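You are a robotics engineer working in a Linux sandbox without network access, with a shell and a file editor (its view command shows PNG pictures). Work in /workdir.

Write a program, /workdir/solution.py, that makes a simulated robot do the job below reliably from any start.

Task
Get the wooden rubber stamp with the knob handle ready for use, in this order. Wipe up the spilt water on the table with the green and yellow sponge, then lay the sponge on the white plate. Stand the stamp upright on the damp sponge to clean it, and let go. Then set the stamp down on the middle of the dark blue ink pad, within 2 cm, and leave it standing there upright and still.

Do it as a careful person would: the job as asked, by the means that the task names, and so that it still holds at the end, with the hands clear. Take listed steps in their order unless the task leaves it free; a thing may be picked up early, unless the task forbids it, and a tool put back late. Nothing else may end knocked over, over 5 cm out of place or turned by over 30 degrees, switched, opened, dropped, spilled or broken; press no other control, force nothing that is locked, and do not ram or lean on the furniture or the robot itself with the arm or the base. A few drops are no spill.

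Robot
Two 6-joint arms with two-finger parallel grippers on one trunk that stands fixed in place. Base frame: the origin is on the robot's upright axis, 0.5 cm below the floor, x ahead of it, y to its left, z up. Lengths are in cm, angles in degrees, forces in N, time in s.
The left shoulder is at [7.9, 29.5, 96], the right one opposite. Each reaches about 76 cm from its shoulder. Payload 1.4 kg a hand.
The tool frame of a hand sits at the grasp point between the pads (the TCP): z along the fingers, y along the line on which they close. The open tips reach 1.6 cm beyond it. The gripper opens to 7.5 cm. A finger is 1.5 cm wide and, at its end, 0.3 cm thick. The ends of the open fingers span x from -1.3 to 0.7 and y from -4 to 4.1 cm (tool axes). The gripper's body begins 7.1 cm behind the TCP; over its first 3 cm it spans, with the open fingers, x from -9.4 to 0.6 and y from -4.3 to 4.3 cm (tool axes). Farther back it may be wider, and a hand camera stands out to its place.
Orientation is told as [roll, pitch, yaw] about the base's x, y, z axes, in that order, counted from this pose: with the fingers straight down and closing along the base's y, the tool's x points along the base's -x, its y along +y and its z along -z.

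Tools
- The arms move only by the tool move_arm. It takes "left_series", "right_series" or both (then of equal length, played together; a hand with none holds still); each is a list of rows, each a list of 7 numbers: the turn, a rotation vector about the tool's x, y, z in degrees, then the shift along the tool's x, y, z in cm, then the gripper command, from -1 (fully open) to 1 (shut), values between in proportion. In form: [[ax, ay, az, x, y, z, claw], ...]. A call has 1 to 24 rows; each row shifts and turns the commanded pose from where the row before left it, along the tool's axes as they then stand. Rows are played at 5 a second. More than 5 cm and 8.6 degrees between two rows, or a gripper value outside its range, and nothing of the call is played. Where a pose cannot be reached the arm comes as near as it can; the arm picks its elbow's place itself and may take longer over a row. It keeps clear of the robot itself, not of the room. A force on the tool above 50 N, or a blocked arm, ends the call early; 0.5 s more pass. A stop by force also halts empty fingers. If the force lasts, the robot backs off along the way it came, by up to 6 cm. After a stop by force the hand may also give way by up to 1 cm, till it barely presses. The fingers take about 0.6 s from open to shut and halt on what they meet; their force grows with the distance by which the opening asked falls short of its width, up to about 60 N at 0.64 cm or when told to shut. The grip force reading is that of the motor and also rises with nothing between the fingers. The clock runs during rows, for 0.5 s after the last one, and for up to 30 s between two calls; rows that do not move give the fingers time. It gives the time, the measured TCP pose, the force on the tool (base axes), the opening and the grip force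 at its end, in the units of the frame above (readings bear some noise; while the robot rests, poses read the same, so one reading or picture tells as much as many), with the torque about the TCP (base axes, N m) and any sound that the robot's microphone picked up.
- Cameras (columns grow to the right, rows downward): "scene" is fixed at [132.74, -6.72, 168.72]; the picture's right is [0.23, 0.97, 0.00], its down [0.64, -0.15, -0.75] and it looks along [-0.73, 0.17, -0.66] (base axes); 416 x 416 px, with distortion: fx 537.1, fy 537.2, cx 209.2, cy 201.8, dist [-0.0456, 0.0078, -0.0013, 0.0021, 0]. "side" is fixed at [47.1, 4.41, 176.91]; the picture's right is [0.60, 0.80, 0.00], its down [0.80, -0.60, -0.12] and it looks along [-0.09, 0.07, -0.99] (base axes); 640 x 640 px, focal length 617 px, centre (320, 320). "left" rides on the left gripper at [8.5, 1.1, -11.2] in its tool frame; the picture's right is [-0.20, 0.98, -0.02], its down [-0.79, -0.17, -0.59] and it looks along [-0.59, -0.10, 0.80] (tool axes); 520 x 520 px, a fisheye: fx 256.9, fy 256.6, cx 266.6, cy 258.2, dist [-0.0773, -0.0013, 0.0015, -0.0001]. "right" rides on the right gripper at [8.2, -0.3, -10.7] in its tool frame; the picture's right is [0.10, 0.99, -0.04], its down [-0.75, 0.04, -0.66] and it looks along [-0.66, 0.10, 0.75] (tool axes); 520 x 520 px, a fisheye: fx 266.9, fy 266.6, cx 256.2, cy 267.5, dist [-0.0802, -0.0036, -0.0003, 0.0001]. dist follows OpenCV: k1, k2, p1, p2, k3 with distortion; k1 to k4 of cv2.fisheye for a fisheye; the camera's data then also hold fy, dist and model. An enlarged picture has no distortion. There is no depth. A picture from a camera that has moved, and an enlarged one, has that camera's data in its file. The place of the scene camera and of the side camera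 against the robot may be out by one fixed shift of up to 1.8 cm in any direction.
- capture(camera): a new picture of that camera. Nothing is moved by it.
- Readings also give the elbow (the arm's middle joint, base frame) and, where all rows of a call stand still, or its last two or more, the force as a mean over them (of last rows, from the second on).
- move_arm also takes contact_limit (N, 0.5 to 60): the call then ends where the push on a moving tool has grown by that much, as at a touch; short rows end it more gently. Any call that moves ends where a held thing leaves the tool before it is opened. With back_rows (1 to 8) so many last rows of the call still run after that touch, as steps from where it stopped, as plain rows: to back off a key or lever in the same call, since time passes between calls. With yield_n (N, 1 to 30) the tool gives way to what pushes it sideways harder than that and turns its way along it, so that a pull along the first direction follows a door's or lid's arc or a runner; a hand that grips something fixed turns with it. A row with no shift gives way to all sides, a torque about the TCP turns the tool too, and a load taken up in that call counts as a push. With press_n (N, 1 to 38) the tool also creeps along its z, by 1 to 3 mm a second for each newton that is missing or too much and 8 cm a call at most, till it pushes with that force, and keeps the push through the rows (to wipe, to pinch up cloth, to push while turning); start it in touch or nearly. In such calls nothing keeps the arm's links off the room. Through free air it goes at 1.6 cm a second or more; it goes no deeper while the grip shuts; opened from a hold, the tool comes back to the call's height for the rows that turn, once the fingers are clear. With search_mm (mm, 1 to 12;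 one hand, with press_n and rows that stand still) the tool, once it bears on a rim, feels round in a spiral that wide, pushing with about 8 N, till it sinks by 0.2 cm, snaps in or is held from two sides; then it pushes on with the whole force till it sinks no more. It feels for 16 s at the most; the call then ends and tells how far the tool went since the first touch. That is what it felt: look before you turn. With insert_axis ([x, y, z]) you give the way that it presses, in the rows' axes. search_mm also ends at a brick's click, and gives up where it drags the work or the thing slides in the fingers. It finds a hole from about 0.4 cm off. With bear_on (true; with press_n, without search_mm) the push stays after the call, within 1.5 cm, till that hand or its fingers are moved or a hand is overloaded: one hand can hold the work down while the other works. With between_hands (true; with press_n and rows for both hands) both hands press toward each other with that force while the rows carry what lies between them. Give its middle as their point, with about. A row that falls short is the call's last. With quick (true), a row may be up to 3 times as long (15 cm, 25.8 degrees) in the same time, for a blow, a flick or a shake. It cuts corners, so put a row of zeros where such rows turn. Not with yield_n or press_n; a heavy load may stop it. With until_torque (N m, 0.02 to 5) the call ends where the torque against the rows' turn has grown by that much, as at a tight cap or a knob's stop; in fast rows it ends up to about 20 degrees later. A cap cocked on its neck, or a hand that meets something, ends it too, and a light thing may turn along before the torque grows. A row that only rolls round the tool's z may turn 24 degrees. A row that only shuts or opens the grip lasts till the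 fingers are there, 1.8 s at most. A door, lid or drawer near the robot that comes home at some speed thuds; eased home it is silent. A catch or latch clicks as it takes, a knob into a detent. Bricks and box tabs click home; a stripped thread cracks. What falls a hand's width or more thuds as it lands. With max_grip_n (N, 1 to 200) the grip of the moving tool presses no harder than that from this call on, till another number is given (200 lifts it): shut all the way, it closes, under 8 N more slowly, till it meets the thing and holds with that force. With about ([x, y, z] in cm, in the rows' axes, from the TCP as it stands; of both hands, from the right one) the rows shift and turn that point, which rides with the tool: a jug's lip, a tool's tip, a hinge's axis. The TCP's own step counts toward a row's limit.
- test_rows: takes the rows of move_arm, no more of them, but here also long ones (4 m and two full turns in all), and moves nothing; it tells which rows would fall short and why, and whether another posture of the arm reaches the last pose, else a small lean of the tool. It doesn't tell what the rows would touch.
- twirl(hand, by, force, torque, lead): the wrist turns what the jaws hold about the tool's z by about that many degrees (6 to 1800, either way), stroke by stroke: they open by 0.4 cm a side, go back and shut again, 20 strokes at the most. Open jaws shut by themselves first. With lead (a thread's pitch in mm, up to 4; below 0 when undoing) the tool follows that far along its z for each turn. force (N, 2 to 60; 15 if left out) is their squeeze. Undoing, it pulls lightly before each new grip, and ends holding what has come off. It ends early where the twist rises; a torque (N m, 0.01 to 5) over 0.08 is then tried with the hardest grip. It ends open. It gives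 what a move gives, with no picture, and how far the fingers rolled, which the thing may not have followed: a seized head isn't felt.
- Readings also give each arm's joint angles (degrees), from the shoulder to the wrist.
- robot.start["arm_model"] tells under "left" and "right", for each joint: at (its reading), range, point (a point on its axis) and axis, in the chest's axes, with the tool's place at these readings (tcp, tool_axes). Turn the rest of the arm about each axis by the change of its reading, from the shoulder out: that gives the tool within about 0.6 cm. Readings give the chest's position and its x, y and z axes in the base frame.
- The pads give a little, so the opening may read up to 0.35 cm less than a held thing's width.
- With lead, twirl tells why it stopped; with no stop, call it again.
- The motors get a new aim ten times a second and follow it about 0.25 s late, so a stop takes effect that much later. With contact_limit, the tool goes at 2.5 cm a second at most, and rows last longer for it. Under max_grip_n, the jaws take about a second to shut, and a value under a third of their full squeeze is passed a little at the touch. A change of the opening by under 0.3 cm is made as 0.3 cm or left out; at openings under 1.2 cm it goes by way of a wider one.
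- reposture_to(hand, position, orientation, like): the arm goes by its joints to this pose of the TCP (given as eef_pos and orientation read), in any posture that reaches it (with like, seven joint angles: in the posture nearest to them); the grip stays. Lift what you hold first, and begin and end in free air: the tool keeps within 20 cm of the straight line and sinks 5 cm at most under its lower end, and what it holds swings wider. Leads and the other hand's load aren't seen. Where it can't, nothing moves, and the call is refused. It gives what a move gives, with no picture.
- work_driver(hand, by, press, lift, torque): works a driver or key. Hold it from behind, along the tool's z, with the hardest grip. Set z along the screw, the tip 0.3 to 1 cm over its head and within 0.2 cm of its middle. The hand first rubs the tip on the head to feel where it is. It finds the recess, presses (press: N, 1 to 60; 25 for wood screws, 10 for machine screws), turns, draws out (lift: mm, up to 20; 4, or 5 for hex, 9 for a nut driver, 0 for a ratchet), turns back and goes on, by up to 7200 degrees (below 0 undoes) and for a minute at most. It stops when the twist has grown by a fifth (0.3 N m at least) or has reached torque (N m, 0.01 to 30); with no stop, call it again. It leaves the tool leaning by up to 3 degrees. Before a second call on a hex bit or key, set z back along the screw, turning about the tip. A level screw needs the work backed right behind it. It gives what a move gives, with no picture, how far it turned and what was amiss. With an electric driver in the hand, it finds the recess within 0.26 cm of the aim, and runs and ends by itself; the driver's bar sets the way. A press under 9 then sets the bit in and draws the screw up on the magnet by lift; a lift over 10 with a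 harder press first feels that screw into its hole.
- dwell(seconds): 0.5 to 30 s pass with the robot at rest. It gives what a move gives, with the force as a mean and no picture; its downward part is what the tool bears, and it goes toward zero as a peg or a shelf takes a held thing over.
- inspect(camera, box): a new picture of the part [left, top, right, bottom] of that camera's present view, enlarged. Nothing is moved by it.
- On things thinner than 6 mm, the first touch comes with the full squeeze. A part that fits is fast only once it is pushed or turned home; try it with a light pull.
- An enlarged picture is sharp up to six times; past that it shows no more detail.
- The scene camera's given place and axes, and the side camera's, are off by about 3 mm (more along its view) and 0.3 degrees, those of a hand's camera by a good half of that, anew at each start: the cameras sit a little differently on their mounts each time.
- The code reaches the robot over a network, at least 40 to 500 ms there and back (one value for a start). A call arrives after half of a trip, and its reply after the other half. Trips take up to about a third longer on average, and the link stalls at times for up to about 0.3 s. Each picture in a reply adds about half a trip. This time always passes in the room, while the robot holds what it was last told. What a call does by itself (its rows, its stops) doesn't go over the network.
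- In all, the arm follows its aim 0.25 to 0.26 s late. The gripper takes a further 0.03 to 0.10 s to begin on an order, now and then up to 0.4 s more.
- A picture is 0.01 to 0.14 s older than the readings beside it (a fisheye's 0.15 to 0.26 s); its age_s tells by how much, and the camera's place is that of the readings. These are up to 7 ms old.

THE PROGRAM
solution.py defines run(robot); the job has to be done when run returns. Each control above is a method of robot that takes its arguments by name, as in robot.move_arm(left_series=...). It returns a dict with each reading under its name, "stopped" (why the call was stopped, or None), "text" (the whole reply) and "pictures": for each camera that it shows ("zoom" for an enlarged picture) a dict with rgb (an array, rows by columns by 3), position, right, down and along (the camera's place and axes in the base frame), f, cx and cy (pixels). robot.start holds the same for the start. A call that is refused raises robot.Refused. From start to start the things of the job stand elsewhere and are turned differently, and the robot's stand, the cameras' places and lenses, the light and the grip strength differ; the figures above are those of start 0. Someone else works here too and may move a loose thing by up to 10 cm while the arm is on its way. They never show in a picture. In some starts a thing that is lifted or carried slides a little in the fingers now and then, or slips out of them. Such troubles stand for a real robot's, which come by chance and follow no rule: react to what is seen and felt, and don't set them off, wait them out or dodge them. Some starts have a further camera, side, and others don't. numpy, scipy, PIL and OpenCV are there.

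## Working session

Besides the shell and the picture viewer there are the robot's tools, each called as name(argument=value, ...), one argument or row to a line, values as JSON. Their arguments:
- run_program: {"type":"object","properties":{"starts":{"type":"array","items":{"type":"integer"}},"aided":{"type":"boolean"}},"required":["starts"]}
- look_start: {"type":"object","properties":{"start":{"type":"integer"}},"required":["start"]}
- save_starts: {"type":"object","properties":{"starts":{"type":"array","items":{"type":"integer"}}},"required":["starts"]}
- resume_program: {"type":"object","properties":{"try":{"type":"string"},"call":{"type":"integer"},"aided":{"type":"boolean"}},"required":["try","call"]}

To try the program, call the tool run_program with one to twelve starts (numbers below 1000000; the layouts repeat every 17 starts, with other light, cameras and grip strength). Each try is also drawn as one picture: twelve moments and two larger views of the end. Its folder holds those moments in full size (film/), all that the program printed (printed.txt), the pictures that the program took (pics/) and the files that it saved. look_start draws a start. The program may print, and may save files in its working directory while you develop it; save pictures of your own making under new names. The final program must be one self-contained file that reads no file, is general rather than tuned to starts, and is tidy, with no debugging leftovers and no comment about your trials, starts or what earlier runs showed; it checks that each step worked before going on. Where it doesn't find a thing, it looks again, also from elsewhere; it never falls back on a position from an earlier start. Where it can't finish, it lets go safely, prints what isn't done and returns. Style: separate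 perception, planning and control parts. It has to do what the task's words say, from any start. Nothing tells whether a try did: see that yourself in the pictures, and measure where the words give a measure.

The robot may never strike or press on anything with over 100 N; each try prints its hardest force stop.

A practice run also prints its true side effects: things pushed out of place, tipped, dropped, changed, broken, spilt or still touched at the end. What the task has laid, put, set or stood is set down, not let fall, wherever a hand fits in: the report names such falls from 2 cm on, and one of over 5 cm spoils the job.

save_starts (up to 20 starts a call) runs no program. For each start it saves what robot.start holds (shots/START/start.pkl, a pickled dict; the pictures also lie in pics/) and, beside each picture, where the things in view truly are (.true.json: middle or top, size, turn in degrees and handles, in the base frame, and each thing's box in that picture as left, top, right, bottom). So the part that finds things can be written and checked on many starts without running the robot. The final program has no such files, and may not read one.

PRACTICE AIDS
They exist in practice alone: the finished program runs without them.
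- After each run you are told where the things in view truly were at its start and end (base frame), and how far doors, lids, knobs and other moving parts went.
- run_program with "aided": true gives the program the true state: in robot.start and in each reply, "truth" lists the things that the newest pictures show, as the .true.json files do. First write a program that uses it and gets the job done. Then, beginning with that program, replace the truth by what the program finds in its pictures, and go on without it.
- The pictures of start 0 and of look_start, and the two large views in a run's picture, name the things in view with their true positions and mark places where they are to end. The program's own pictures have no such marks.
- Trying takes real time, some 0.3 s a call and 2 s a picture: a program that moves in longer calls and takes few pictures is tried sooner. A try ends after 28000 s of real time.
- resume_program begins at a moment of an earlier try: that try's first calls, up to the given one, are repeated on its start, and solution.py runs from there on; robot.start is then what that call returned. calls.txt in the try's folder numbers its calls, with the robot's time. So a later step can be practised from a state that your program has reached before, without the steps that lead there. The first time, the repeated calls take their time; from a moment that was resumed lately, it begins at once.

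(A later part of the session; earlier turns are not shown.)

```bash
cd /workdir && cat src/00_head.py src/14_pictures.py src/16_world.py
```

```text
"""Wipe up the water, lay the sponge on the plate, clean the stamp on it and ink it.

Lengths are in cm and angles in degrees. Poses are 4 x 4 matrices in the base frame.

Perception finds the things by colour and fits their outlines in all cameras at once, which
also tells where the hand truly is. Planning picks hands, grasps and paths that are within
reach and clear. Control carries them out, looking again before and after every step.
"""

from contextlib import suppress
from functools import lru_cache
from itertools import product

import cv2
import numpy as np
from scipy.spatial import ConvexHull
from scipy.spatial.transform import Rotation


# ----------------------------------------------------------------------------
# Perception: pictures and colours
# ----------------------------------------------------------------------------

# A tone is (light, red, blue): logarithms of a colour, taken against the table's colour.
TONE = np.array([[1 / 3, 1 / 3, 1 / 3], [1, -1, 0], [-0.5, -0.5, 1]], np.float32)

# For each colour: the test on a tone, and how the tone changes on entering it.
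COLOURS = {
    "green": (lambda light, red, blue: red < -0.25, (-0.2, -1, 0)),
    "yellow": (lambda light, red, blue: (blue < -0.28) & (abs(red - 0.04) < 0.15), (0, 0, -1)),
    "navy": (lambda light, red, blue: (blue > 0.3) & (light < -0.4), (-0.5, 0, 0.7)),
    "brown": (lambda light, red, blue: (red > 0.12) & (red > -0.3 * blue) & (light < -0.15),
              (-0.3, 1.5, -0.3)),
    "dark": (lambda light, red, blue: (light < -0.6) & (red > -0.05), (-1, 0, 0)),
    "white": (lambda light, red, blue: (blue > 0.05) & (light > -0.6), (1.5, 0, 3)),
}


def has_colour(colour, tone):
    return COLOURS[colour][0](*np.moveaxis(tone, -1, 0))


def blur(image, sigma):
    return cv2.GaussianBlur(np.float32(image), (0, 0), sigma)


def disc(radius):
    return cv2.getStructuringElement(cv2.MORPH_ELLIPSE, (2 * int(round(radius)) + 1,) * 2)


def doubt(shift=0, swing=0, growth=0, lever=(0, 0, 0), axes=np.eye(3)):
    """Columns of likely changes: shift, rotation vector and relative growth.

    The swing is about these axes, through a pivot from which the origin lies at lever.
    """
    columns = np.diag(np.r_[np.ones(3) * shift, 0, 0, 0, growth])
    columns[3:6, 3:6] = axes * swing
    columns[:3, 3:6] = np.cross(np.radians(columns[3:6, 3:6]), lever).T
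    return columns[:, columns.any(0)]


class Estimate:
    """An uncertain pose and size, in the base frame or relative to a parent."""

    def __init__(self, pose, spread=doubt(), parent=None):
        self.scale = 1.0
        self.reset(pose, spread, parent)

    def reset(self, pose, spread=doubt(), parent=None):
        self.prior, self.size, self.spread, self.parent = pose, self.scale, spread, parent
        self.local = pose
        self.drift = np.zeros(spread.shape[1])
        self.variance = np.eye(len(self.drift))

    def nudge(self, step):
        self.drift = self.drift + step
        change = self.spread @ self.drift
        self.local = frame(self.prior[:3, 3] + change[:3], turn(change[3:6]) @ self.prior[:3, :3])
        self.scale = self.size * (1 + change[6])

    @property
    def pose(self):
        return self.parent.pose @ self.local if self.parent else self.local

    @property
    def place(self):
        return self.pose[:3, 3]

    def chain(self):
        return [self] + (self.parent.chain() if self.parent else [])


class Thing(Estimate):
    """One of the job's things.

    known: it has been found; sure: its pose was confirmed, and no picture since is against it.
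    """

    def __init__(self, name):
        super().__init__(np.eye(4))
        self.name, self.parts = name, SHAPES[name]
        self.points = np.vstack([part.points for part in self.parts])
        self.middle = UP * (PLATE_WELL if name == "plate" else self.points[:, 2].max()) / 2
        self.known = self.sure = False

    @property
    def centre(self):
        return apply(self.pose, self.middle)

    @property
    def top(self):
        """The middle of the surface on which it bears other things."""
        return self.centre + self.middle

    @property
    def lowest(self):
        return apply(self.pose, self.points)[:, 2].min()

    @property
    def fallen(self):
        return self.name == "stamp" and tilt_of(self.pose) > 35

    @property
    def on_edge(self):
        return self.name == "sponge" and self.parent is None and abs(tilt_of(self.pose) - 90) < 30

    def settled(self, pose, ground):
        """The stable pose, on level ground at that height, that is nearest to this one."""
        ups = [pose[:3, :3] @ turn(stance)[2] for stance in STANCES[self.name]]
        axes = turn_onto(max(ups, key=lambda up: up[2]), UP) @ pose[:3, :3]
        place = apply(pose, self.middle) - axes @ self.middle
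        return frame([*place[:2], ground - (self.points @ axes[2]).min()], axes)

    def rests_on(self, point, radius):
        """Whether it stands level on that point, its middle within the radius."""
        tilt = tilt_of(self.pose)
        return ((tilt < 10 if self.name == "stamp" else abs(wrap(tilt, 180)) < 10)
                and abs(self.lowest - point[2]) < 1.0
                and np.linalg.norm((self.centre - point)[:2]) < radius)


def camera_pose(data):
    axes = np.column_stack([data["right"], data["down"], data["along"]])
    return frame(data["position"], Rotation.from_matrix(axes).as_matrix())


class Picture:
    """A picture with its lens and the estimate of its camera's pose."""

    def __init__(self, data, camera, wood=None):
        self.rgb = np.float32(data["rgb"])
        self.camera, self.wood = camera, wood
        self.focal = np.array([data["f"], data.get("fy", data["f"])])
        self.centre = np.array([data["cx"], data["cy"]]) - 0.5
        self.fisheye = data.get("model") == "fisheye"
        self.dist = np.asarray(data.get("dist", np.zeros(5)), float)

    @property
    def eye(self):
        return self.camera.place

    def pixels(self, points):
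        """Where points of the base frame show in the picture."""
        x, y, z = np.moveaxis(apply(inverse(self.camera.pose), points), -1, 0)
        if self.fisheye:
            radius = np.maximum(np.hypot(x, y), 1e-9)
            angle = np.arctan2(radius, z)
            gain = angle * np.polyval([*self.dist[3::-1], 1], np.minimum(angle, 1.25) ** 2) / radius
            flat = [x * gain, y * gain]
        else:
            x, y = x / np.maximum(z, 0.1), y / np.maximum(z, 0.1)
            square = np.minimum(x * x + y * y, 1.5)
            k1, k2, p1, p2, k3 = self.dist
            gain = np.polyval([k3, k2, k1, 1], square) + 2 * (p1 * y + p2 * x)
            flat = [x * gain + p2 * square, y * gain + p1 * square]
        return np.stack(flat, -1) * self.focal + self.centre

    def rays(self, pixels):
        """Directions in the camera's axes."""
        flat = (np.reshape(pixels, (-1, 1, 2)) - self.centre) / self.focal
        lens = cv2.fisheye if self.fisheye else cv2
        flat = lens.undistortPoints(flat, np.eye(3), self.dist)[:, 0]
        return unit(np.column_stack([flat, np.ones(len(flat))]))

    def covers(self, pixels):
        size = np.array(self.rgb.shape[1::-1])
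        inside = np.all((pixels > 1) & (pixels < size - 2), -1)
        if self.fisheye:
            inside &= np.linalg.norm(pixels - self.centre, axis=-1) < 0.47 * size[0]
        return inside

    def colours(self, pixels, sigma=0):
        """The colours at a two-dimensional array of pixels."""
        return cv2.remap(blur(self.rgb, sigma) if sigma else self.rgb, np.float32(pixels), None,
                         cv2.INTER_LINEAR, borderMode=cv2.BORDER_REPLICATE)

    def tones(self, colours):
        return np.log((colours + 6) / (self.wood + 6)) @ TONE.T

    def density(self, point):
        """Pixels to a cm at that point."""
        return self.focal[0] / np.linalg.norm(point - self.eye)

    def learn_wood(self, points):
        """Takes the table's colour from points that mostly lie on bare table."""
        pixels = self.pixels(points)
        pixels = pixels[self.covers(pixels)]
        colours = self.colours(pixels[None])[0] if len(pixels) > 20 else self.rgb.reshape(-1, 3)
        colours = colours[colours.sum(1) >= 0.6 * np.percentile(colours.sum(1), 85)]
        blue = np.log(colours + 6) @ TONE[2]
        self.wood = np.median(colours[blue <= np.percentile(blue, 25) + 0.05], 0)


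class Chart:
    """A level grid of square cells; rows run along x and columns along y."""

    def __init__(self, low, high, cell):
        self.low, self.cell = np.array(low[:2], float), cell
        axes = [np.arange(a, b, cell) for a, b in zip(low[:2], high[:2])]
        self.places = np.stack(np.meshgrid(*axes, indexing="ij"), -1)

    def points(self, z):
        return np.dstack([self.places, np.full(self.places.shape[:2], z)])

    def tones(self, picture, z):
        """The picture laid onto the plane at height z, and which cells it covers."""
        points = self.points(z)
        pixels = picture.pixels(points)
        sigma = 0.25 * self.cell * picture.density(points.mean((0, 1)))
        return picture.tones(picture.colours(pixels, sigma)), picture.covers(pixels)

    def read(self, layer, points):
        cells = np.round((np.asarray(points)[..., :2] - self.low) / self.cell).astype(int)
        cells = np.clip(cells, 0, np.array(layer.shape[:2]) - 1)
        return layer[cells[..., 0], cells[..., 1]]


# ----------------------------------------------------------------------------
# Perception: outlines and fitting
# ----------------------------------------------------------------------------

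class Edges:
    """The pieces of a thing's outline found in one picture.

    screens are (solid, pose, margin) that may hide it; reach is the search range in cm.
    """

    def __init__(self, picture, thing, screens, reach):
        self.picture, self.thing = picture, thing
        pose, eye = thing.pose, picture.eye
        self.density = picture.density(pose[:3, 3])
        own_eye = apply(inverse(pose), eye) / thing.scale
        points, normals = [np.zeros((0, 3))], [np.zeros((0, 3))]
        self.expected = 0
        for part in thing.parts:
            marks, ways = part.outline(own_eye, 0.3 if thing.name == "stamp" else 0.6)
            places = apply(pose, marks * thing.scale)
            shown = picture.covers(picture.pixels(places))
            for other in thing.parts:
                if other is not part and part.colour != "green":
                    shown &= ~other.hides(own_eye, 2 * marks - own_eye, 0.15)
            # The dark knob shows no edge against the dark robot behind it, either.
            behind = places + 30 * (part.colour == "dark") * unit(places - eye)
            for solid, where, margin in screens:
                back = inverse(where)
                shown &= ~solid.hides(apply(back, eye), apply(back, behind), margin)
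            self.expected += shown.sum()
            if shown.any():
                middle = apply(pose, part.points.mean(0) * thing.scale)
                found, planes = self._search(places[shown], ways[shown] @ pose[:3, :3].T,
                                             middle, part.colour, reach)
                points.append(marks[shown][found])
                normals.append(planes[found])
        self.points, self.normals = np.vstack(points), np.vstack(normals)
        self.noise = np.hypot(0.03, 0.35 / self.density)

    def _search(self, places, ways, middle, colour, reach):
        """Looks across the outline for the edge; gives the planes through it and the eye."""
        picture = self.picture
        pixels = picture.pixels(places)
        along = unit(picture.pixels(places + 0.05 * ways) - pixels)
        out = along[:, ::-1] * [1, -1]
        out *= np.sign(np.sum(out * (pixels - picture.pixels(middle)), 1))[:, None]
        step = max(0.6, self.density / 30)
        count = int(max(reach * self.density, 2.5) / step) + 4
        offsets = np.arange(-count, count + 1) * step
        line = pixels[:, None] + out[:, None] * offsets[:, None]
        colours = np.mean([picture.colours(line + k * step * along[:, None])
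                           for k in (-1.5, 0, 1.5)], 0)
        tones = picture.tones(colours)
        strength = tones @ COLOURS[colour][1]
        rise = strength[:, 2:-6] - strength[:, 6:-2]
        nearness = 1 - 0.4 * abs(offsets[4:-4]) / offsets[-5]
        inside = has_colour(colour, tones)
        best = np.argmax(rise * nearness * inside[:, :-8] * np.where(inside[:, 8:], 0.3, 1), 1)
        rows = np.arange(len(best))
        window = colours[rows[:, None], best[:, None] + np.arange(9)]
        contrast = window[:, 0] - window[:, -1]
        share = (np.einsum("nkc,nc->nk", window - window[:, -1:], contrast)
                 / (np.sum(contrast ** 2, 1)[:, None] + 1))
        edge = pixels + out * (offsets[best] + (share.clip(0, 1).sum(1) - 0.5) * step)[:, None]
        found = ((strength[rows, best] - strength[rows, best + 8] > 0.2)
                 & inside[rows, best] & picture.covers(edge)
                 & (best > 0) & (best < rise.shape[1] - 1))
        return found, unit(np.cross(picture.rays(edge), picture.rays(edge + along)))

    def misses(self):
        """How far, in cm, the model's outline lies from each edge."""
        view = inverse(self.picture.camera.pose) @ self.thing.pose
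        return np.sum(apply(view, self.points * self.thing.scale) * self.normals, 1)

    def matched(self):
        return int(np.sum(abs(self.misses()) < 0.06 + 2 * self.noise))


def agreement(edges):
    """The share of the outline in view that lies on edges in the pictures."""
    return sum(e.matched() for e in edges) / (sum(e.expected for e in edges) + 8)


def confirmed(edges):
    return bool(agreement(edges) > 0.45 and sum(e.matched() for e in edges) >= 25)


def hidden(edges):
    """Whether too little of the outline is in view to tell that the thing has gone."""
    return sum(e.expected for e in edges) < 50


def adjust(edges, nodes, slack):
    """Moves the nodes so that the outlines fit the edges: a robust Gauss-Newton step."""
    edges = [e for e in edges if len(e.points) > 3]
    if not edges or not nodes:
        return
    misses = [e.misses() for e in edges]
    slopes = []
    for node in nodes:
        moves = [node in e.thing.chain() + e.picture.camera.chain() for e in edges]
        for step in 1e-3 * np.eye(len(node.drift)):
            node.nudge(step)
            slopes.append(np.concatenate([1e3 * (e.misses() - old) if moved else 0 * old
                                          for e, old, moved in zip(edges, misses, moves)]))
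            node.nudge(-step)
    slopes, misses = np.array(slopes), np.concatenate(misses)
    noise = np.concatenate([np.full(len(e.points), e.noise) for e in edges])
    drift = np.concatenate([node.drift for node in nodes])
    step = np.zeros(len(drift))
    for width in (slack, slack / 2, slack / 4, slack / 8):
< truncated lines 349-544 >
...linalg.norm(local / other.points.max(0)[:2], norm, -1).min() < 1:
                    height = max(height, other.top[2])
        return height

    def stand(self, thing, pose):
        """Takes the thing to be resting at about this pose. On the bare table it can't lean."""
        ground = self.ground(thing.name, pose[:3, 3])
        flat = thing.settled(pose, ground)
        lean = 2 if thing.name == "sponge" else 8
        rise, slant = gap(pose, flat)
        propped = self.ground(thing.name, apply(pose, thing.points)) > self.table
        if propped and (rise > 0.5 or slant > 4 or tilt_of(pose) > 35):
            thing.reset(pose, doubt((1, 1, 0.3), (lean, lean, 15)))
        elif ground > self.table:
            thing.reset(flat, doubt((1, 1, 0.1), (lean / 2, lean / 2, 15)))
        else:
            thing.reset(flat, doubt((1, 1, 0), (0, 0, 0 if thing.name == "plate" else 15),
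                                    0 if thing.known else 0.02))

    def release(self, thing):
        """Takes the thing to have come to rest under where it was held, until it is seen."""
        fall = thing.lowest - self.ground(thing.name, thing.centre)
        self.stand(thing, shifted(thing.pose, -fall * UP))
        thing.sure = False

    def hold(self, thing, arm, local):
        """Takes the thing to be in the hand at about this pose."""
        flat_sided = thing.name == "sponge"
        swing, axes = ((0, 8, 2), local[:3, :3]) if flat_sided else ((6, 12, 6), np.eye(3))
        thing.reset(local, doubt((0.5, 0.15, 0.5), swing, lever=local[:3, 3], axes=axes), arm.hand)

    def sightings(self, name, picture, area):
        """Up to three points at which the picture shows the thing's colour in the right size."""
        colour, height, inner, outer = MARKS[name]
        tones, covered = ZONE.tones(picture, self.table + height)
        mask = has_colour(colour, tones)
        if name == "sponge":
            mask |= has_colour("yellow", tones)
        if name == "stamp":
            mask &= tones[..., 2] < -0.13
        span = np.arange(-outer - 1.5, outer + 1.6, ZONE.cell)
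        radius = np.hypot(*np.meshgrid(span, span))
        core, rim = radius < inner, (radius > outer) & (radius < outer + 1.5)
        score = cv2.filter2D(np.float32(mask & covered), -1, core / core.sum() - rim / rim.sum())
        score[distance_from(area) * ZONE.cell > 6] = 0
        points = ZONE.points(self.table + height)
        for _ in range(3):
            best = np.unravel_index(score.argmax(), score.shape)
            if score[best] < 0.25:
                return
            yield points[best]
            score[np.linalg.norm(points - points[best], axis=-1) < outer] = 0

    def guesses(self, thing, picture, turns, area):
        """Resting poses of the thing in that area that would explain the sightings in a picture."""
        levels = {self.table} | {t.top[2] for t in self.standing() if t.name != "stamp"}
        yaws = [0] if thing.name == "plate" else range(0, 180, 30)
        mark = thing.parts[0].points.mean(0)
        for sighting in self.sightings(thing.name, picture, area):
            ray = sighting - picture.eye
            for height in levels:
                point = sighting + ray * (height - self.table) / ray[2]
                borne = abs(self.ground(thing.name, point) - height) < 0.01
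                if not (borne and ZONE.read(area, point)):
                    continue
                for stance, yaw in product(turns, yaws):
                    axes = turn([0, 0, yaw]) @ turn(stance)
                    lowest = (thing.points @ axes[2]).min()
                    yield frame([*(point - axes @ mark)[:2], height - lowest], axes)

    def search(self, thing, pictures, area, least=0):
        """Looks for a pose of the thing in that area with more than the least agreement."""
        former, size, trials = thing.pose, thing.scale, []
        proper, *others = STANCES[thing.name]
        for turns, picture in product(([proper], others), pictures):
            rough = []
            for guess in self.guesses(thing, picture, turns, area):
                thing.scale = size
                self.stand(thing, guess)
                edges = self.fit([picture], [thing], [thing], (1.6, 1.0, 0.5))
                rough.append((agreement(edges) * edges[0].matched(), thing.pose))
            for _, pose in sorted(rough, key=lambda trial: -trial[0])[:3]:
                thing.scale = size
                self.stand(thing, pose)
                edges = self.fit(pictures, [thing], [thing], (1.0, 0.5, 0.3))
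                if confirmed(edges) and agreement(edges) > least:
                    trials.append((agreement(edges), thing.pose, thing.scale))
            if any(trial[0] > 0.75 for trial in trials):
                break
        _, pose, thing.scale = max(trials, key=lambda trial: trial[0], default=(0, former, size))
        thing.known = thing.known or bool(trials)
        self.stand(thing, pose)
        return bool(trials)

    def follow(self, thing, pictures):
        """Finds a standing thing: where it was, or else round there, or at first anywhere.

        One that is merely hidden keeps its place, unless it plainly shows close by.
        """
        if not thing.known:
            self.search(thing, pictures, WORK_AREA)
            return
        former = thing.pose
        distance = np.linalg.norm(ZONE.places - thing.centre[:2], axis=-1)
        self.stand(thing, former)
        edges = self.fit(pictures, [thing], [thing], (0.8, 0.4, 0.3))
        if not confirmed(edges):
            self.stand(thing, former)
            free = WORK_AREA & (self.clutter > 0) & (self.outside < 16)
            if thing.sure and hidden(edges):
                self.search(thing, pictures, (distance < 13) & free, 0.6)
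            else:
                self.search(thing, pictures, (distance < 13) | free)
        elif agreement(edges) < 0.65:
            self.search(thing, pictures, distance < 8, agreement(edges))

    def follow_held(self, thing, arm, pictures):
        """Finds how a held thing sits in the fingers, between which it may slide and swing."""
        former = thing.local
        trials = [(0.42, former)]
        swings = (0, 15, -15, 30, -30, 50, -50, 70, -70, 90, -90)
        for swing, slide in product(swings, (0, 1.3, 2.6) if thing.name == "stamp" else (0, 1.3)):
            change = frame(-slide * arm.hand.pose[2, :3], turn([0, swing, 0]))
            self.hold(thing, arm, change @ former)
            edges = self.fit(pictures, [thing], [thing], (1.2, 0.8, 0.5, 0.3))
            if confirmed(edges):
                surprise = np.dot(gap(thing.local, former), (0.015, 0.0015))
                trials.append((agreement(edges) - surprise, thing.local))
                if trials[-1][0] > (0.7 if thing.name == "stamp" else 0.55):
                    break
        self.hold(thing, arm, max(trials, key=lambda trial: trial[0])[1])

    def update(self, pictures):
        """Brings the things, and the hands whose pictures are given, up to date."""
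        self.cover = {}
        fixed = [p for p in pictures if p.camera.parent is None]
        arms = [arm for arm in self.arms.values() if any(p.camera is arm.camera for p in pictures)]
        loose = [t for t in self.things.values() if t.parent is None]
        for thing in loose:
            self.follow(thing, fixed)
        for arm in arms:
            own = [p for p in pictures if p.camera is arm.camera]
            arm.centre_camera(own[0])
            self.align(arm, own)
        for thing in self.things.values():
            for arm in arms:
                if thing.parent is arm.hand:
                    self.follow_held(thing, arm, pictures)
            if arms and thing in loose:
                self.follow(thing, pictures)
        seen = []
        for thing in self.things.values():
            edges = self.fit(pictures, [thing], [], (0.3,)) if thing.known else []
            thing.sure = confirmed(edges) or (thing.sure and hidden(edges))
            seen += [thing] * confirmed(edges)
        self.fit(pictures, seen, seen + [arm.hand for arm in arms], (0.4, 0.3))
        for arm in arms:
            arm.learn()

    def align(self, arm, pictures):
        """Finds the hand's true pose from the standing things in its own camera."""
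        arm.loosen()
        hand, trials = arm.hand, [(0, np.zeros(6))]
        swings = [(0, 0, 0), *product((-1.2, 1.2), repeat=3)]
        for swing, reaches in product(swings, [(1, 0.5, 0.3), (3, 2, 1, 0.5, 0.3)]):
            hand.nudge(np.r_[0, 0, 0, swing] - hand.drift)
            edges = self.fit(pictures, self.standing(), [hand], reaches)
            trials.append((sum(e.matched() for e in edges if confirmed([e])), hand.drift))
            if agreement(edges) > 0.7:
                break
        hand.reset(hand.prior, hand.spread)
        hand.nudge(max(trials, key=lambda trial: trial[0])[1])

    def calibrate(self, pictures):
        """Settles the table's height, the things' sizes and the fixed cameras' poses."""
        self.cover = {}
        table = Estimate(frame(UP * TABLE_HEIGHT), doubt((0, 0, 1.2)))
        table.nudge((self.table - TABLE_HEIGHT) / 1.2)
        things, cameras = self.standing(), [self.cameras[name] for name in self.fixed]
        for camera in cameras:
            camera.reset(camera.pose, doubt(0.3, 0.2))
        for thing in things:
            size = thing.scale
            growth = 0.04 if thing.name == "plate" else 0.012
            thing.scale = 1.0
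            thing.reset(thing.settled(thing.pose, 0), doubt((2, 2, 0), (0, 0, 10), growth), table)
            thing.nudge([0, 0, 0, (size - 1) / growth])
        self.fit(pictures, things, [table] + cameras + things, (1.5, 1.0, 0.5, 0.3, 0.2))
        self.table = table.place[2]
        for node in cameras + things:
            node.reset(node.pose)

    def marks(self, pictures, chart):
        """For each picture and cell: the table's tone against that of the wood around it.

        Cells that a picture doesn't show are masked.
        """
        points, layers = chart.points(self.table), []
        for picture in pictures:
            tones, shown = chart.tones(picture, self.table)
            shown &= unit(picture.eye - points)[..., 2] > 0.35
            for solid, pose, margin in self.screens(picture, margin=0.5):
                back = inverse(pose)
                shown[shown] = ~solid.hides(apply(back, picture.eye), apply(back, points[shown]),
                                            margin)
            tones = local_mean(tones, shown, 0.2 / chart.cell)
            wood = shown & (abs(tint(tones) + 0.02) < 0.1) & (tones[..., 0] > -0.9)
            for _ in range(3):
                excess = tones - local_mean(tones, wood, 3 / chart.cell)
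                wood &= tint(excess) < 0.025
            layers.append(np.where(shown[..., None], excess, np.nan))
        return np.ma.masked_invalid(layers)

    def map_table(self, pictures):
        """Finds the bare table round the things; gives the points of the spilt water on it."""
        layers = self.marks(pictures, ZONE)
        places = np.array([t.place[:2] for t in self.standing()])
        remoteness = np.linalg.norm(ZONE.places - places.mean(0), axis=-1)
        water = find_puddle(layers.mean(0), ZONE.cell, np.exp(-(remoteness / 50) ** 2))
        foreign = (abs(tint(layers)).min(0) > 0.07).filled(False) & ~grown(water, 3)
        self.clutter = distance_from(opened(foreign, 1)) * ZONE.cell
        corners = (np.vstack([places, ZONE.places[water]]) - ZONE.low)[:, ::-1] / ZONE.cell
        among = np.zeros(water.shape, np.uint8)
        cv2.fillConvexPoly(among, cv2.convexHull(np.int32(corners)), 1)
        self.outside = distance_from(among) * ZONE.cell
        self.bare = (self.outside < 14) & (self.clutter > 2) & ~water
        return ZONE.points(self.table)[water]

    def water_left(self, pictures, puddle):
        """The wet points in and round the former puddle, and which of its own points are shown.

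        A sheen on the wood is bluish like water, but only as far as it is also lighter;
        what is much darker than the wood stands in front of it.
        """
        chart = Chart(puddle.min(0) - 9, puddle.max(0) + 9, DROP_SIZE)
        layers = self.marks(pictures, chart)
        dark = (layers[..., 0] < -0.5).filled(False)
        layers[np.array([grown(mask, 0.75 / DROP_SIZE) for mask in dark])] = np.ma.masked
        tints = tint(layers) - 0.4 * np.maximum(layers[..., 0], 0)
        wet = (tints.mean(0) > 0.025) & (tints.min(0) > 0.01)
        points = chart.points(self.table)[opened(wet.filled(False), 1)]
        near = np.linalg.norm(points[:, None] - puddle, axis=-1).min(1) < 1.5
        return points[near], ~chart.read(np.ma.getmaskarray(wet), puddle)


def tint(tones):
    """Water makes the wood bluer and less red, whatever the light."""
    return tones[..., 2] - tones[..., 1]


def local_mean(values, valid, sigma):
    return blur(values * valid[..., None], sigma) / (blur(valid, sigma)[..., None] + 1e-3)


def grown(mask, radius):
    return cv2.dilate(np.uint8(mask), disc(radius)) > 0


def opened(mask, radius):
    """The mask without its parts that are narrower than that radius."""
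    return cv2.morphologyEx(np.uint8(mask), cv2.MORPH_OPEN, disc(radius)) > 0


def distance_from(mask):
    return np.minimum(cv2.distanceTransform(np.uint8(mask == 0), cv2.DIST_L2, 5), 500)


def patches(values, thresholds, radius):
    """The connected areas, nowhere narrower than that radius, above each of the thresholds."""
    for threshold in thresholds:
        count, labels = cv2.connectedComponents(np.uint8(opened(values > threshold, radius)))
        yield from (labels == label for label in range(1, count))


def find_puddle(excess, cell, likelihood):
    """The best even, roundish patch that is a little bluer than the wood all round it."""
    known, excess = ~np.ma.getmaskarray(excess)[..., 0], excess.filled(0)
    best, best_score = np.zeros(known.shape, bool), 0.15
    for patch in patches(tint(excess), (0.035, 0.02), 1 / cell):
        area = patch.sum() * cell ** 2
        if not 8 < area < 150:
            continue
        shore = grown(patch, 1.5 / cell) & ~grown(patch, 0.5 / cell)
        if known[shore].mean() < 0.5:
            continue
        tone = np.median(excess[patch], 0) - np.median(excess[shore & known], 0)
        contrast = tint(tone) - np.percentile(abs(tint(excess[shore & known])), 85)
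        narrow, wide = np.sqrt(np.linalg.eigvalsh(np.cov(np.nonzero(patch))))
        unevenness = np.ptp(np.percentile(excess[patch][:, 0], [10, 90]))
        score = (min(contrast, 0.06) * min(area, 25) * known[shore].mean()
                 * likelihood[patch].mean() * np.exp(-(unevenness / 0.3) ** 4))
        if tint(tone) < 0.2 and -0.4 < tone[0] < 0.2 and wide < 2.5 * narrow and score > best_score:
            best, best_score = patch, score
    return best
```

```bash
cd /workdir && cat src/30_planning.py
```

```text
# ----------------------------------------------------------------------------
# Planning
# ----------------------------------------------------------------------------

OPEN, NARROW = 7.5, 4.8  # the narrow opening fits round a fallen stamp between other things
HOVER = 2.5  # how high a held thing is carried over what lies below it
TIP_GAP = 0.8  # how far the fingertips stay above the sponge's underside
KNOB_IN_HAND = np.array([-0.6, 0.0, -0.3])
FINGERTIPS = grid((-1.3, 0.7), [0], [1.6])
RELAY_COST = 4.0  # of setting a thing down to take it anew
YAWS = np.arange(-180, 180, 10)
SPINS = np.array([level(0, yaw) for yaw in YAWS])


class Trouble(Exception):
    """A step can't be done."""


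class Mishap(Trouble):
    """One try at a step went wrong; another may follow."""


class NoWay(Mishap):
    """No pose or path was found."""


def skin(points, spacing):
    """Points spread over the convex body with these corners."""
    hull = ConvexHull(points)
    shares = np.array([(a, b, 12 - a - b) for a in range(13) for b in range(13 - a)]) / 12
    spread = np.vstack([points, *(shares @ hull.points[hull.simplices])])
    return spread[np.unique(np.floor(spread / spacing), axis=0, return_index=True)[1]]


def hand_skin(arm, opening):
    """Points spread over the hand, whose fingers' roots count as one block."""
    one, other, *roots, body, motor = (solid.points for solid in gripper_shape(round(opening, 1)))
    block = skin(np.vstack(roots), 2.5)
    return np.vstack([skin(one, 2), skin(other, 2), block[block[:, 2] > -5.5], *roots,
                      skin(body, 4.5), skin(motor, 4.5), arm.housing, grid((1, 4), [0], [-12])])


def box_distance(points, low, high):
    beyond = np.maximum(low - points, points - high)
    return np.linalg.norm(np.maximum(beyond, 0), axis=-1) + np.minimum(beyond.max(-1), 0)


def line_distance(points, a, b):
    share = np.clip(np.sum((points - a) * (b - a), -1) / np.sum((b - a) ** 2, -1), 0, 1)
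    return np.linalg.norm(points - a - share[..., None] * (b - a), axis=-1)


def carried(poses, points):
    """The points as each of the poses carries them."""
    poses = np.asarray(poses)
    return points @ poses[:, :3, :3].transpose(0, 2, 1) + poses[:, None, :3, 3]


def tool_axes(yaw, tilt):
    """Fingers that lean from straight down by tilt, toward the direction yaw."""
    return turn([0, 0, yaw]) @ turn([0, -tilt, 0]) @ FINGERS_DOWN


def backed_off(pose, distance):
    """The pose from which the open hand comes in, and to which it withdraws."""
    return shifted(pose, distance * unit(UP - 0.6 * pose[:3, 2]))


def pressing(arm, pose):
    """The aim with which the arm, the softer the farther it reaches, bears down with a few N."""
    reach = np.linalg.norm((pose[:3, 3] - arm.kinematics.base)[:2])
    return shifted(pose, -(0.9 + (reach / 55) ** 2) * UP)


def droop(load):
    """How much lower than thought a load may hang, if the pictures don't show how it is held."""
    return 0 if load.sure else 3.5


def lookout(arm, heading=-10, reach=15):
    """A pose high up from which the hand camera sees the table; by default the parking pose."""
    base = arm.kinematics.base + arm.error[6:]
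    inward = -np.sign(base[1])
    return frame(base + turn([0, 0, inward * heading]) @ [reach, 0, 8],
                 tool_axes(inward * (heading + 25), 22))


def stances(thing):
    """Poses in which the thing may rest over the origin: its proper one and, last, its present."""
    flipped = thing.name == "sponge" and tilt_of(thing.pose) > 90
    turns = [turn([180 * flipped, 0, 0])]
    if thing.fallen:
        turns.append(thing.pose[:3, :3])
    return [frame([*-(axes @ thing.middle)[:2], -(thing.points @ axes[2]).min()], axes)
            for axes in turns]


def grasps(thing, stance):
    """Grips (tool poses in the thing's frame) for that stance, and how little each is liked.

    A shallow grip takes the sponge nearer to one end, for reach, or a fallen stamp higher up.
    """
    axis, knob = stance[:3, 2], apply(stance, UP * KNOB_HEIGHT)
    if thing.name == "sponge":
        choices = [*product((0, 180), (-12, 0, 10, 20, 28, 35, 40, 45), [0]),
                   *product((0, 180), (45, 50, 55), [2])]
    elif axis[2] > 0.99:
        choices = product(YAWS, (0, 10, 20, 30, 38, 45, 50, 55, 60, 65, 72), [0])
    else:
        headings = np.degrees(np.arctan2(axis[1], axis[0])) + np.array([0, 20, -20, 40, -40])
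        choices = product([*headings, *headings + 180], range(-30, 51, 10), (0.8, 1.4))
    grips, dislike = [], []
    for yaw, tilt, shallowness in choices:
        axes = tool_axes(yaw, tilt)
        reach = -(FINGERTIPS @ axes[2]).min()
        if thing.name == "sponge":
            place = turn([0, 0, yaw]) @ [-shallowness, 0, TIP_GAP + reach]
            dislike.append(((tilt - 8) / 25) ** 2 + 2.5 * shallowness)
        else:
            place = knob - axes @ KNOB_IN_HAND
            place[2] = max(place[2], knob[2] - 2 + shallowness + reach)
            slant = np.degrees(np.arccos(np.clip(-axes[:, 2] @ axis, -1, 1)))
            askew = axes[:, 1] @ axis
            dislike.append(((slant - 15) / 30) ** 2 + 20 * askew ** 2 + 5 * shallowness
                           + max(tilt - 65, 0))
        grips.append(inverse(stance) @ frame(place, axes))
    return np.array(grips), np.array(dislike)


class Planner:
    """Chooses poses and paths for one arm in the world as it now stands."""

    def __init__(self, world, arm):
        self.world, self.arm = world, arm
        self.other = next(other for other in world.arms.values() if other is not arm)
        self.open_hand = hand_skin(arm, OPEN)
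        self.narrow_hand = hand_skin(arm, NARROW - 0.8)  # its fingers may brush what lies beside

    def room(self, points, ignore=None, parked=True):
        """The points' distance from the things, the shelf and the other arm, parked or as it is."""
        distances = [box_distance(points - self.arm.error[6:], *SHELF) - 0.7]
        for thing in self.world.standing():
            if thing is ignore:
                continue
            local = apply(inverse(thing.pose), points)
            if thing.name == "plate":
                beyond = np.hypot(local[..., 0], local[..., 1]) - PLATE_RADIUS * thing.scale
                above = local[..., 2] - np.interp(beyond, (-5, 0), (0, PLATE_HEIGHT))
                distances.append(box_distance(np.stack([beyond, above], -1), -20, 0))
            else:
                distances += [box_distance(local, part.points.min(0), part.points.max(0))
                              for part in thing.parts]
        angles = self.other.solve([lookout(self.other)])[0][0] if parked else self.other.angles
        spine, local = self.other.spine(angles), apply(inverse(self.other.pose_at(angles)), points)
        distances += [line_distance(points, a, b) - 6 for a, b in zip(spine, spine[1:])]
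        distances += [box_distance(local, *box) - 1 for box in HAND_BOXES]
        return np.min(distances, 0)

    def spare(self, poses):
        """The degrees left till a joint is at its end or the hand is too near the arm's root."""
        angles, spare = self.arm.solve(poses)
        near = (spare > -5) & (poses[:, 0, 3] < SHELF[1, 0] + 25)
        tools, places, _ = self.arm.kinematics.forward(angles[near])
        points, (foot, shoulder, elbow) = carried(tools, self.open_hand), places[:3, :, None]
        room = np.min([box_distance(points, *SHELF) - 2.2,
                       line_distance(points, foot - 5 * UP, shoulder) - 5.8,
                       line_distance(points, shoulder, elbow) - 4.5], (0, 2))
        spare[near] = np.minimum(spare[near], 6 * room)
        return spare

    def strain(self, poses):
        """How awkward the poses are for the joints; infinite out of reach."""
        angles = self.arm.solve(poses)[0]
        spare = np.minimum(self.spare(poses), self.spare(frame(HOVER * UP) @ poses) + 1.5)
        cost = ((np.maximum(14 - spare, 0) / 6) ** 2 + ((angles[:, 4] - 90) / 35) ** 2
                + (angles[:, 5] / 90) ** 2)
        return np.where(spare > 3, cost, np.inf)

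    def crowding(self, poses, points, ignore):
        """How near the poses bring these points to anything; infinite where they touch."""
        points = carried(poses, points)
        room = self.room(points, ignore).min(1)
        low = points[..., 2] < self.world.table + 4
        clutter = np.where(low, ZONE.read(self.world.clutter, points), 9).min(1)
        cost = np.interp(room, (0.4, 0.9, 1.5, 2.5), (12, 3, 1, 0), left=np.inf)
        return cost + np.maximum(1.5 - clutter, 0)

    def cost(self, poses, thing):
        """The cost of handling the thing with the tool in each of the poses."""
        poses = np.round(poses, 4)
        hand = self.narrow_hand if thing and thing.fallen else self.open_hand
        distinct, back = np.unique(poses.reshape(-1, 4, 4), axis=0, return_inverse=True)
        cost = self.strain(distinct)
        height = carried(distinct, hand[hand[:, 2] < -3])[..., 2].min(1) - self.world.table
        cost += np.where(height > 0.8, np.maximum(2.5 - height, 0) ** 2, np.inf)
        fine = np.isfinite(cost)
        if fine.any():
            cost[fine] += self.crowding(distinct[fine], hand, thing)
        return cost[back.ravel()].reshape(poses.shape[:-2])

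    def free_spot(self, thing):
        """A free place on the table that is handy for both arms."""
        points = ZONE.points(self.world.table)[::4, ::4].reshape(-1, 3)
        radius = np.linalg.norm(thing.points - thing.middle, axis=1).max()
        room = np.minimum(self.room(points, thing), ZONE.read(self.world.clutter, points))
        cost = (np.maximum(radius + 4 - room, 0) ** 2 + ZONE.read(self.world.outside, points)
                + np.maximum(SHELF[1, 0] + 15 - points[:, 0], 0))
        for arm in (self.arm, self.other):
            cost += ((np.linalg.norm((points - arm.kinematics.base)[:, :2], axis=1) - 44) / 6) ** 2
        return points[cost.argmin()]

    def stroke(self, sponge, grip, water):
        """The cost of the best stroke across the water, and the sponge's poses along it."""
        options, stance = [], stances(sponge)[0]
        for spin, way in product(SPINS[::2], (0, 1)):
            axes = spin[:3, :3]
            low, high = (water @ axes).min(0), (water @ axes).max(0)
            middle, half = axes @ (low + high) / 2, np.maximum((high - low) / 2, 2.5)
            missed = max(half[1 - way] + 1.3 - SPONGE_SIZE[1 - way] / 2, 0)
            for before, after in ((2, 2), (3, 0), (0, 3), (0, 0)):
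                stroke = [frame(middle + reach * axes[:, way], axes) @ stance
                          for reach in (-half[way] - before, 0, half[way] + after)]
                options.append((stroke, 2.5 * missed + 0.3 * (4 - before - after)))
        poses, cost = map(np.array, zip(*options))
        cost = cost + self.rubbing(sponge, grip, poses)
        return cost.min(), poses[cost.argmin()]

    def rubbing(self, sponge, grip, strokes):
        """The cost of each stroke, given by the sponge's poses at its start, middle and end."""
        cost = self.cost(strokes @ grip, sponge).max(1)
        fine = np.isfinite(cost)
        if fine.any():
            crowding = self.crowding(np.vstack(strokes[fine]), skin(sponge.points, 2), sponge)
            cost[fine] += crowding.reshape(-1, 3).max(1)
        return cost

    def zigzag(self, sponge, grip, stroke):
        """The tool's poses to and fro along the stroke and, if there is room, beside it."""
        aside = unit(np.cross(UP, stroke[-1, :3, 3] - stroke[0, :3, 3]))
        lanes = np.array([frame(shift * aside) @ stroke for shift in (0, 1.3, -1.3)])
        cost = self.rubbing(sponge, grip, lanes)
        lanes[cost > cost[0] + 1] = stroke
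        return [stroke[0] @ grip] + [lane[end] @ grip for lane in lanes for end in (-1, 0)]

    def grasping(self, thing, poses, stance, stops):
        """The grips, and for each pose and grip the cost of taking the thing to its best stop."""
        grips, dislike = grasps(thing, stance)
        onward = self.placing(thing, grips, stops).min(1)
        return grips, dislike + onward + self.cost(poses[:, None] @ grips, thing)

    def placing(self, thing, grips, stops):
        """For each grip and stop: the cost of setting the thing down there, and of the rest."""
        return self.cost(stops.poses @ grips[:, None], thing) + stops.rest

    def grasp(self, thing, stops, work):
        """The cost of the best grip, with that of the work to be done with each, and that grip."""
        grips, (cost,) = self.grasping(thing, thing.pose[None], stances(thing)[-1], stops)
        cost += work + 0.3 * self.cost([backed_off(thing.pose @ grip, 4) for grip in grips], thing)
        return cost.min(), grips[cost.argmin()]

    def push(self, sponge):
        """The cost of the best push that tips the sponge off its edge, and its two end poses."""
        options, yaw = [], yaw_of(sponge.pose)
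        foot = np.array([*sponge.centre[:2], sponge.lowest])
        for side, heading, tilt in product((-1, 1), (0, 180), (0, 15, 30, 45)):
            way = 5 * side * unit(sponge.pose[:3, 2] * [1, 1, 0])
            landing = apply(level(foot + way, yaw), skin(sponge.points, 2))
            room = min(self.room(landing, sponge).min(),
                       ZONE.read(self.world.clutter, landing).min())
            start = frame(foot + SPONGE_SIZE[1] * UP, tool_axes(yaw + heading, tilt))
            poses = [start, shifted(start, way + 0.5 * UP)]
            options.append((self.cost(poses, sponge).max() + 3 * max(2 - room, 0) + side, poses))
        return min(options, key=lambda option: option[0])

    def viewpoint(self, points, load):
        """The tool's pose from which the hand camera sees these points best."""
        screens = [(solid, np.eye(4)) for solid in self.arm.gripper()]
        posture = frame(15 * UP, tool_axes(0, 30))
        if load:
            screens += [(part, inverse(load.local)) for part in load.parts]
            posture = frame(HOVER * UP) @ stances(load)[-1] @ inverse(load.local)
        places = np.vstack([ring(radius, self.world.table, 12) for radius in (3, 9, 13, 17)])
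        places[:, :2] += points.mean(0)[:2]
        poses = np.vstack([frame(place) @ SPINS[::3] @ posture for place in places])
        camera, local = self.arm.camera.local, carried(np.linalg.inv(poses), points[::4])
        rays = unit(local - camera[:3, 3])
        shown = (rays @ camera[:3, 2] > 0.6) & (np.sum(rays * poses[:, None, 2, :3], -1) < -0.42)
        for solid, back in screens:
            shown[shown] = ~solid.hides(apply(back, camera[:3, 3]), apply(back, local[shown]), 0.7)
        cost = self.cost(poses, load) + 30 * (1 - shown.mean(1))
        if load:
            cost += self.crowding(poses @ load.local, skin(load.points, 2), load)
        if cost.min() > 30:
            raise NoWay(f"the {self.arm.side} hand can't get a view")
        return poses[cost.argmin()]

    def routes(self, goal, load=None):
        """Paths of true poses to the goal, round or over what stands in the way; the best first."""
        arm, start = self.arm, self.arm.hand.pose
        points = hand_skin(arm, arm.opening)
        if load:
            hanging = shifted(load.local, -droop(load) * start[2, :3])
            points = np.vstack([points, apply(hanging, skin(load.points, 2))])
        change = arm.solve([goal])[0][0] - arm.angles
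        way = goal[:3, 3] - start[:3, 3]
        count = int(max(np.linalg.norm(way) / 1.5, abs(change).max() / 4)) + 2
        shares = np.linspace(0, 1, count)[:, None]
        swept = arm.pose_at(arm.angles + shares * change)
        straight = start[:3, 3] + shares * way
        aside = np.sin(np.pi * shares) * unit(np.cross(UP, way))
        detours = [straight + bulge * aside for bulge in (0, 5, -5, 10, -10, 16, -16)]
        options = []
        for places in [swept[:, :3, 3]] + detours:
            path = swept.copy()
            path[:, :3, 3] = places
            lifts = self.lifts(path, points, load)
            if lifts is None:
                continue
            path[:, 2, 3] += lifts
            path = np.array([*between(start, path[0], 1), *path[1:], *between(path[-1], goal, 1)])
            spare = self.spare(path)
            if spare.min() < min(0.5, spare[0] - 0.5):
                continue
            cost = (np.linalg.norm(np.diff(path[:, :3, 3], axis=0), axis=1).sum()
                    + (4 if load else 1) * lifts.max() + max(8 - spare.min(), 0))
            if load:
                cost += 0.5 * np.maximum(4 - ZONE.read(self.world.clutter, places), 0).sum()
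            options.append((cost, path))
        return [path for _, path in sorted(options, key=lambda option: option[0])]

    def lifts(self, path, points, load):
        """How far to raise each pose of the path: an empty hand stays high, a load just clear."""
        points = carried(path, points)
        height = points[..., 2].min(1) - self.world.table
        room = self.room(points, parked=False).min(1)
        steps = np.arange(len(path))

        def demand(values, wanted):
            """What is wanted, less what the path's own ends lack of it."""
            from_ends = np.minimum(values[0] + 0.7 * steps, values[-1] + 0.7 * steps[::-1])
            return np.minimum(wanted, from_ends)

        lifts = demand(height, HOVER if load else np.maximum(height, STAMP_HEIGHT + 1)) - height
        lifts[[0, -1]] = 0
        needed = demand(room, 2.0) - 0.01
        for _ in range(30):
            tight = self.room(points + lifts[:, None, None] * UP, parked=False).min(1) < needed
            if not tight.any():
                return np.max(lifts - abs(steps - steps[:, None]), 1)
            lifts = lifts + 0.7 * tight
        return None


class Stops:
    """The poses in which a thing may be set down, with the cost of the rest of its way.

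    Those on the support come first; the others lie on the table, to change the grip or hand.
    Without a support, the table is where the way ends.
    """

    def __init__(self, planners, thing, support):
        spot, proper = planners[0].free_spot(thing), stances(thing)[0]
        self.point = support.top if support else spot
        nearer = self.point - 0.8 * unit(self.point * [1, 1, 0])
        self.poses = np.vstack([frame(point) @ SPINS @ proper for point in (self.point, nearer)])
        self.rest = np.repeat([0.0, 3.0], len(SPINS))
        self.on_support = len(self.poses) if support else 0
        for stance in stances(thing):
            poses = frame(spot) @ SPINS @ stance
            rest = np.min([p.grasping(thing, poses, stance, self)[1] for p in planners], (0, 2))
            self.poses = np.vstack([self.poses, poses])
            self.rest = np.r_[self.rest, RELAY_COST + rest]
```

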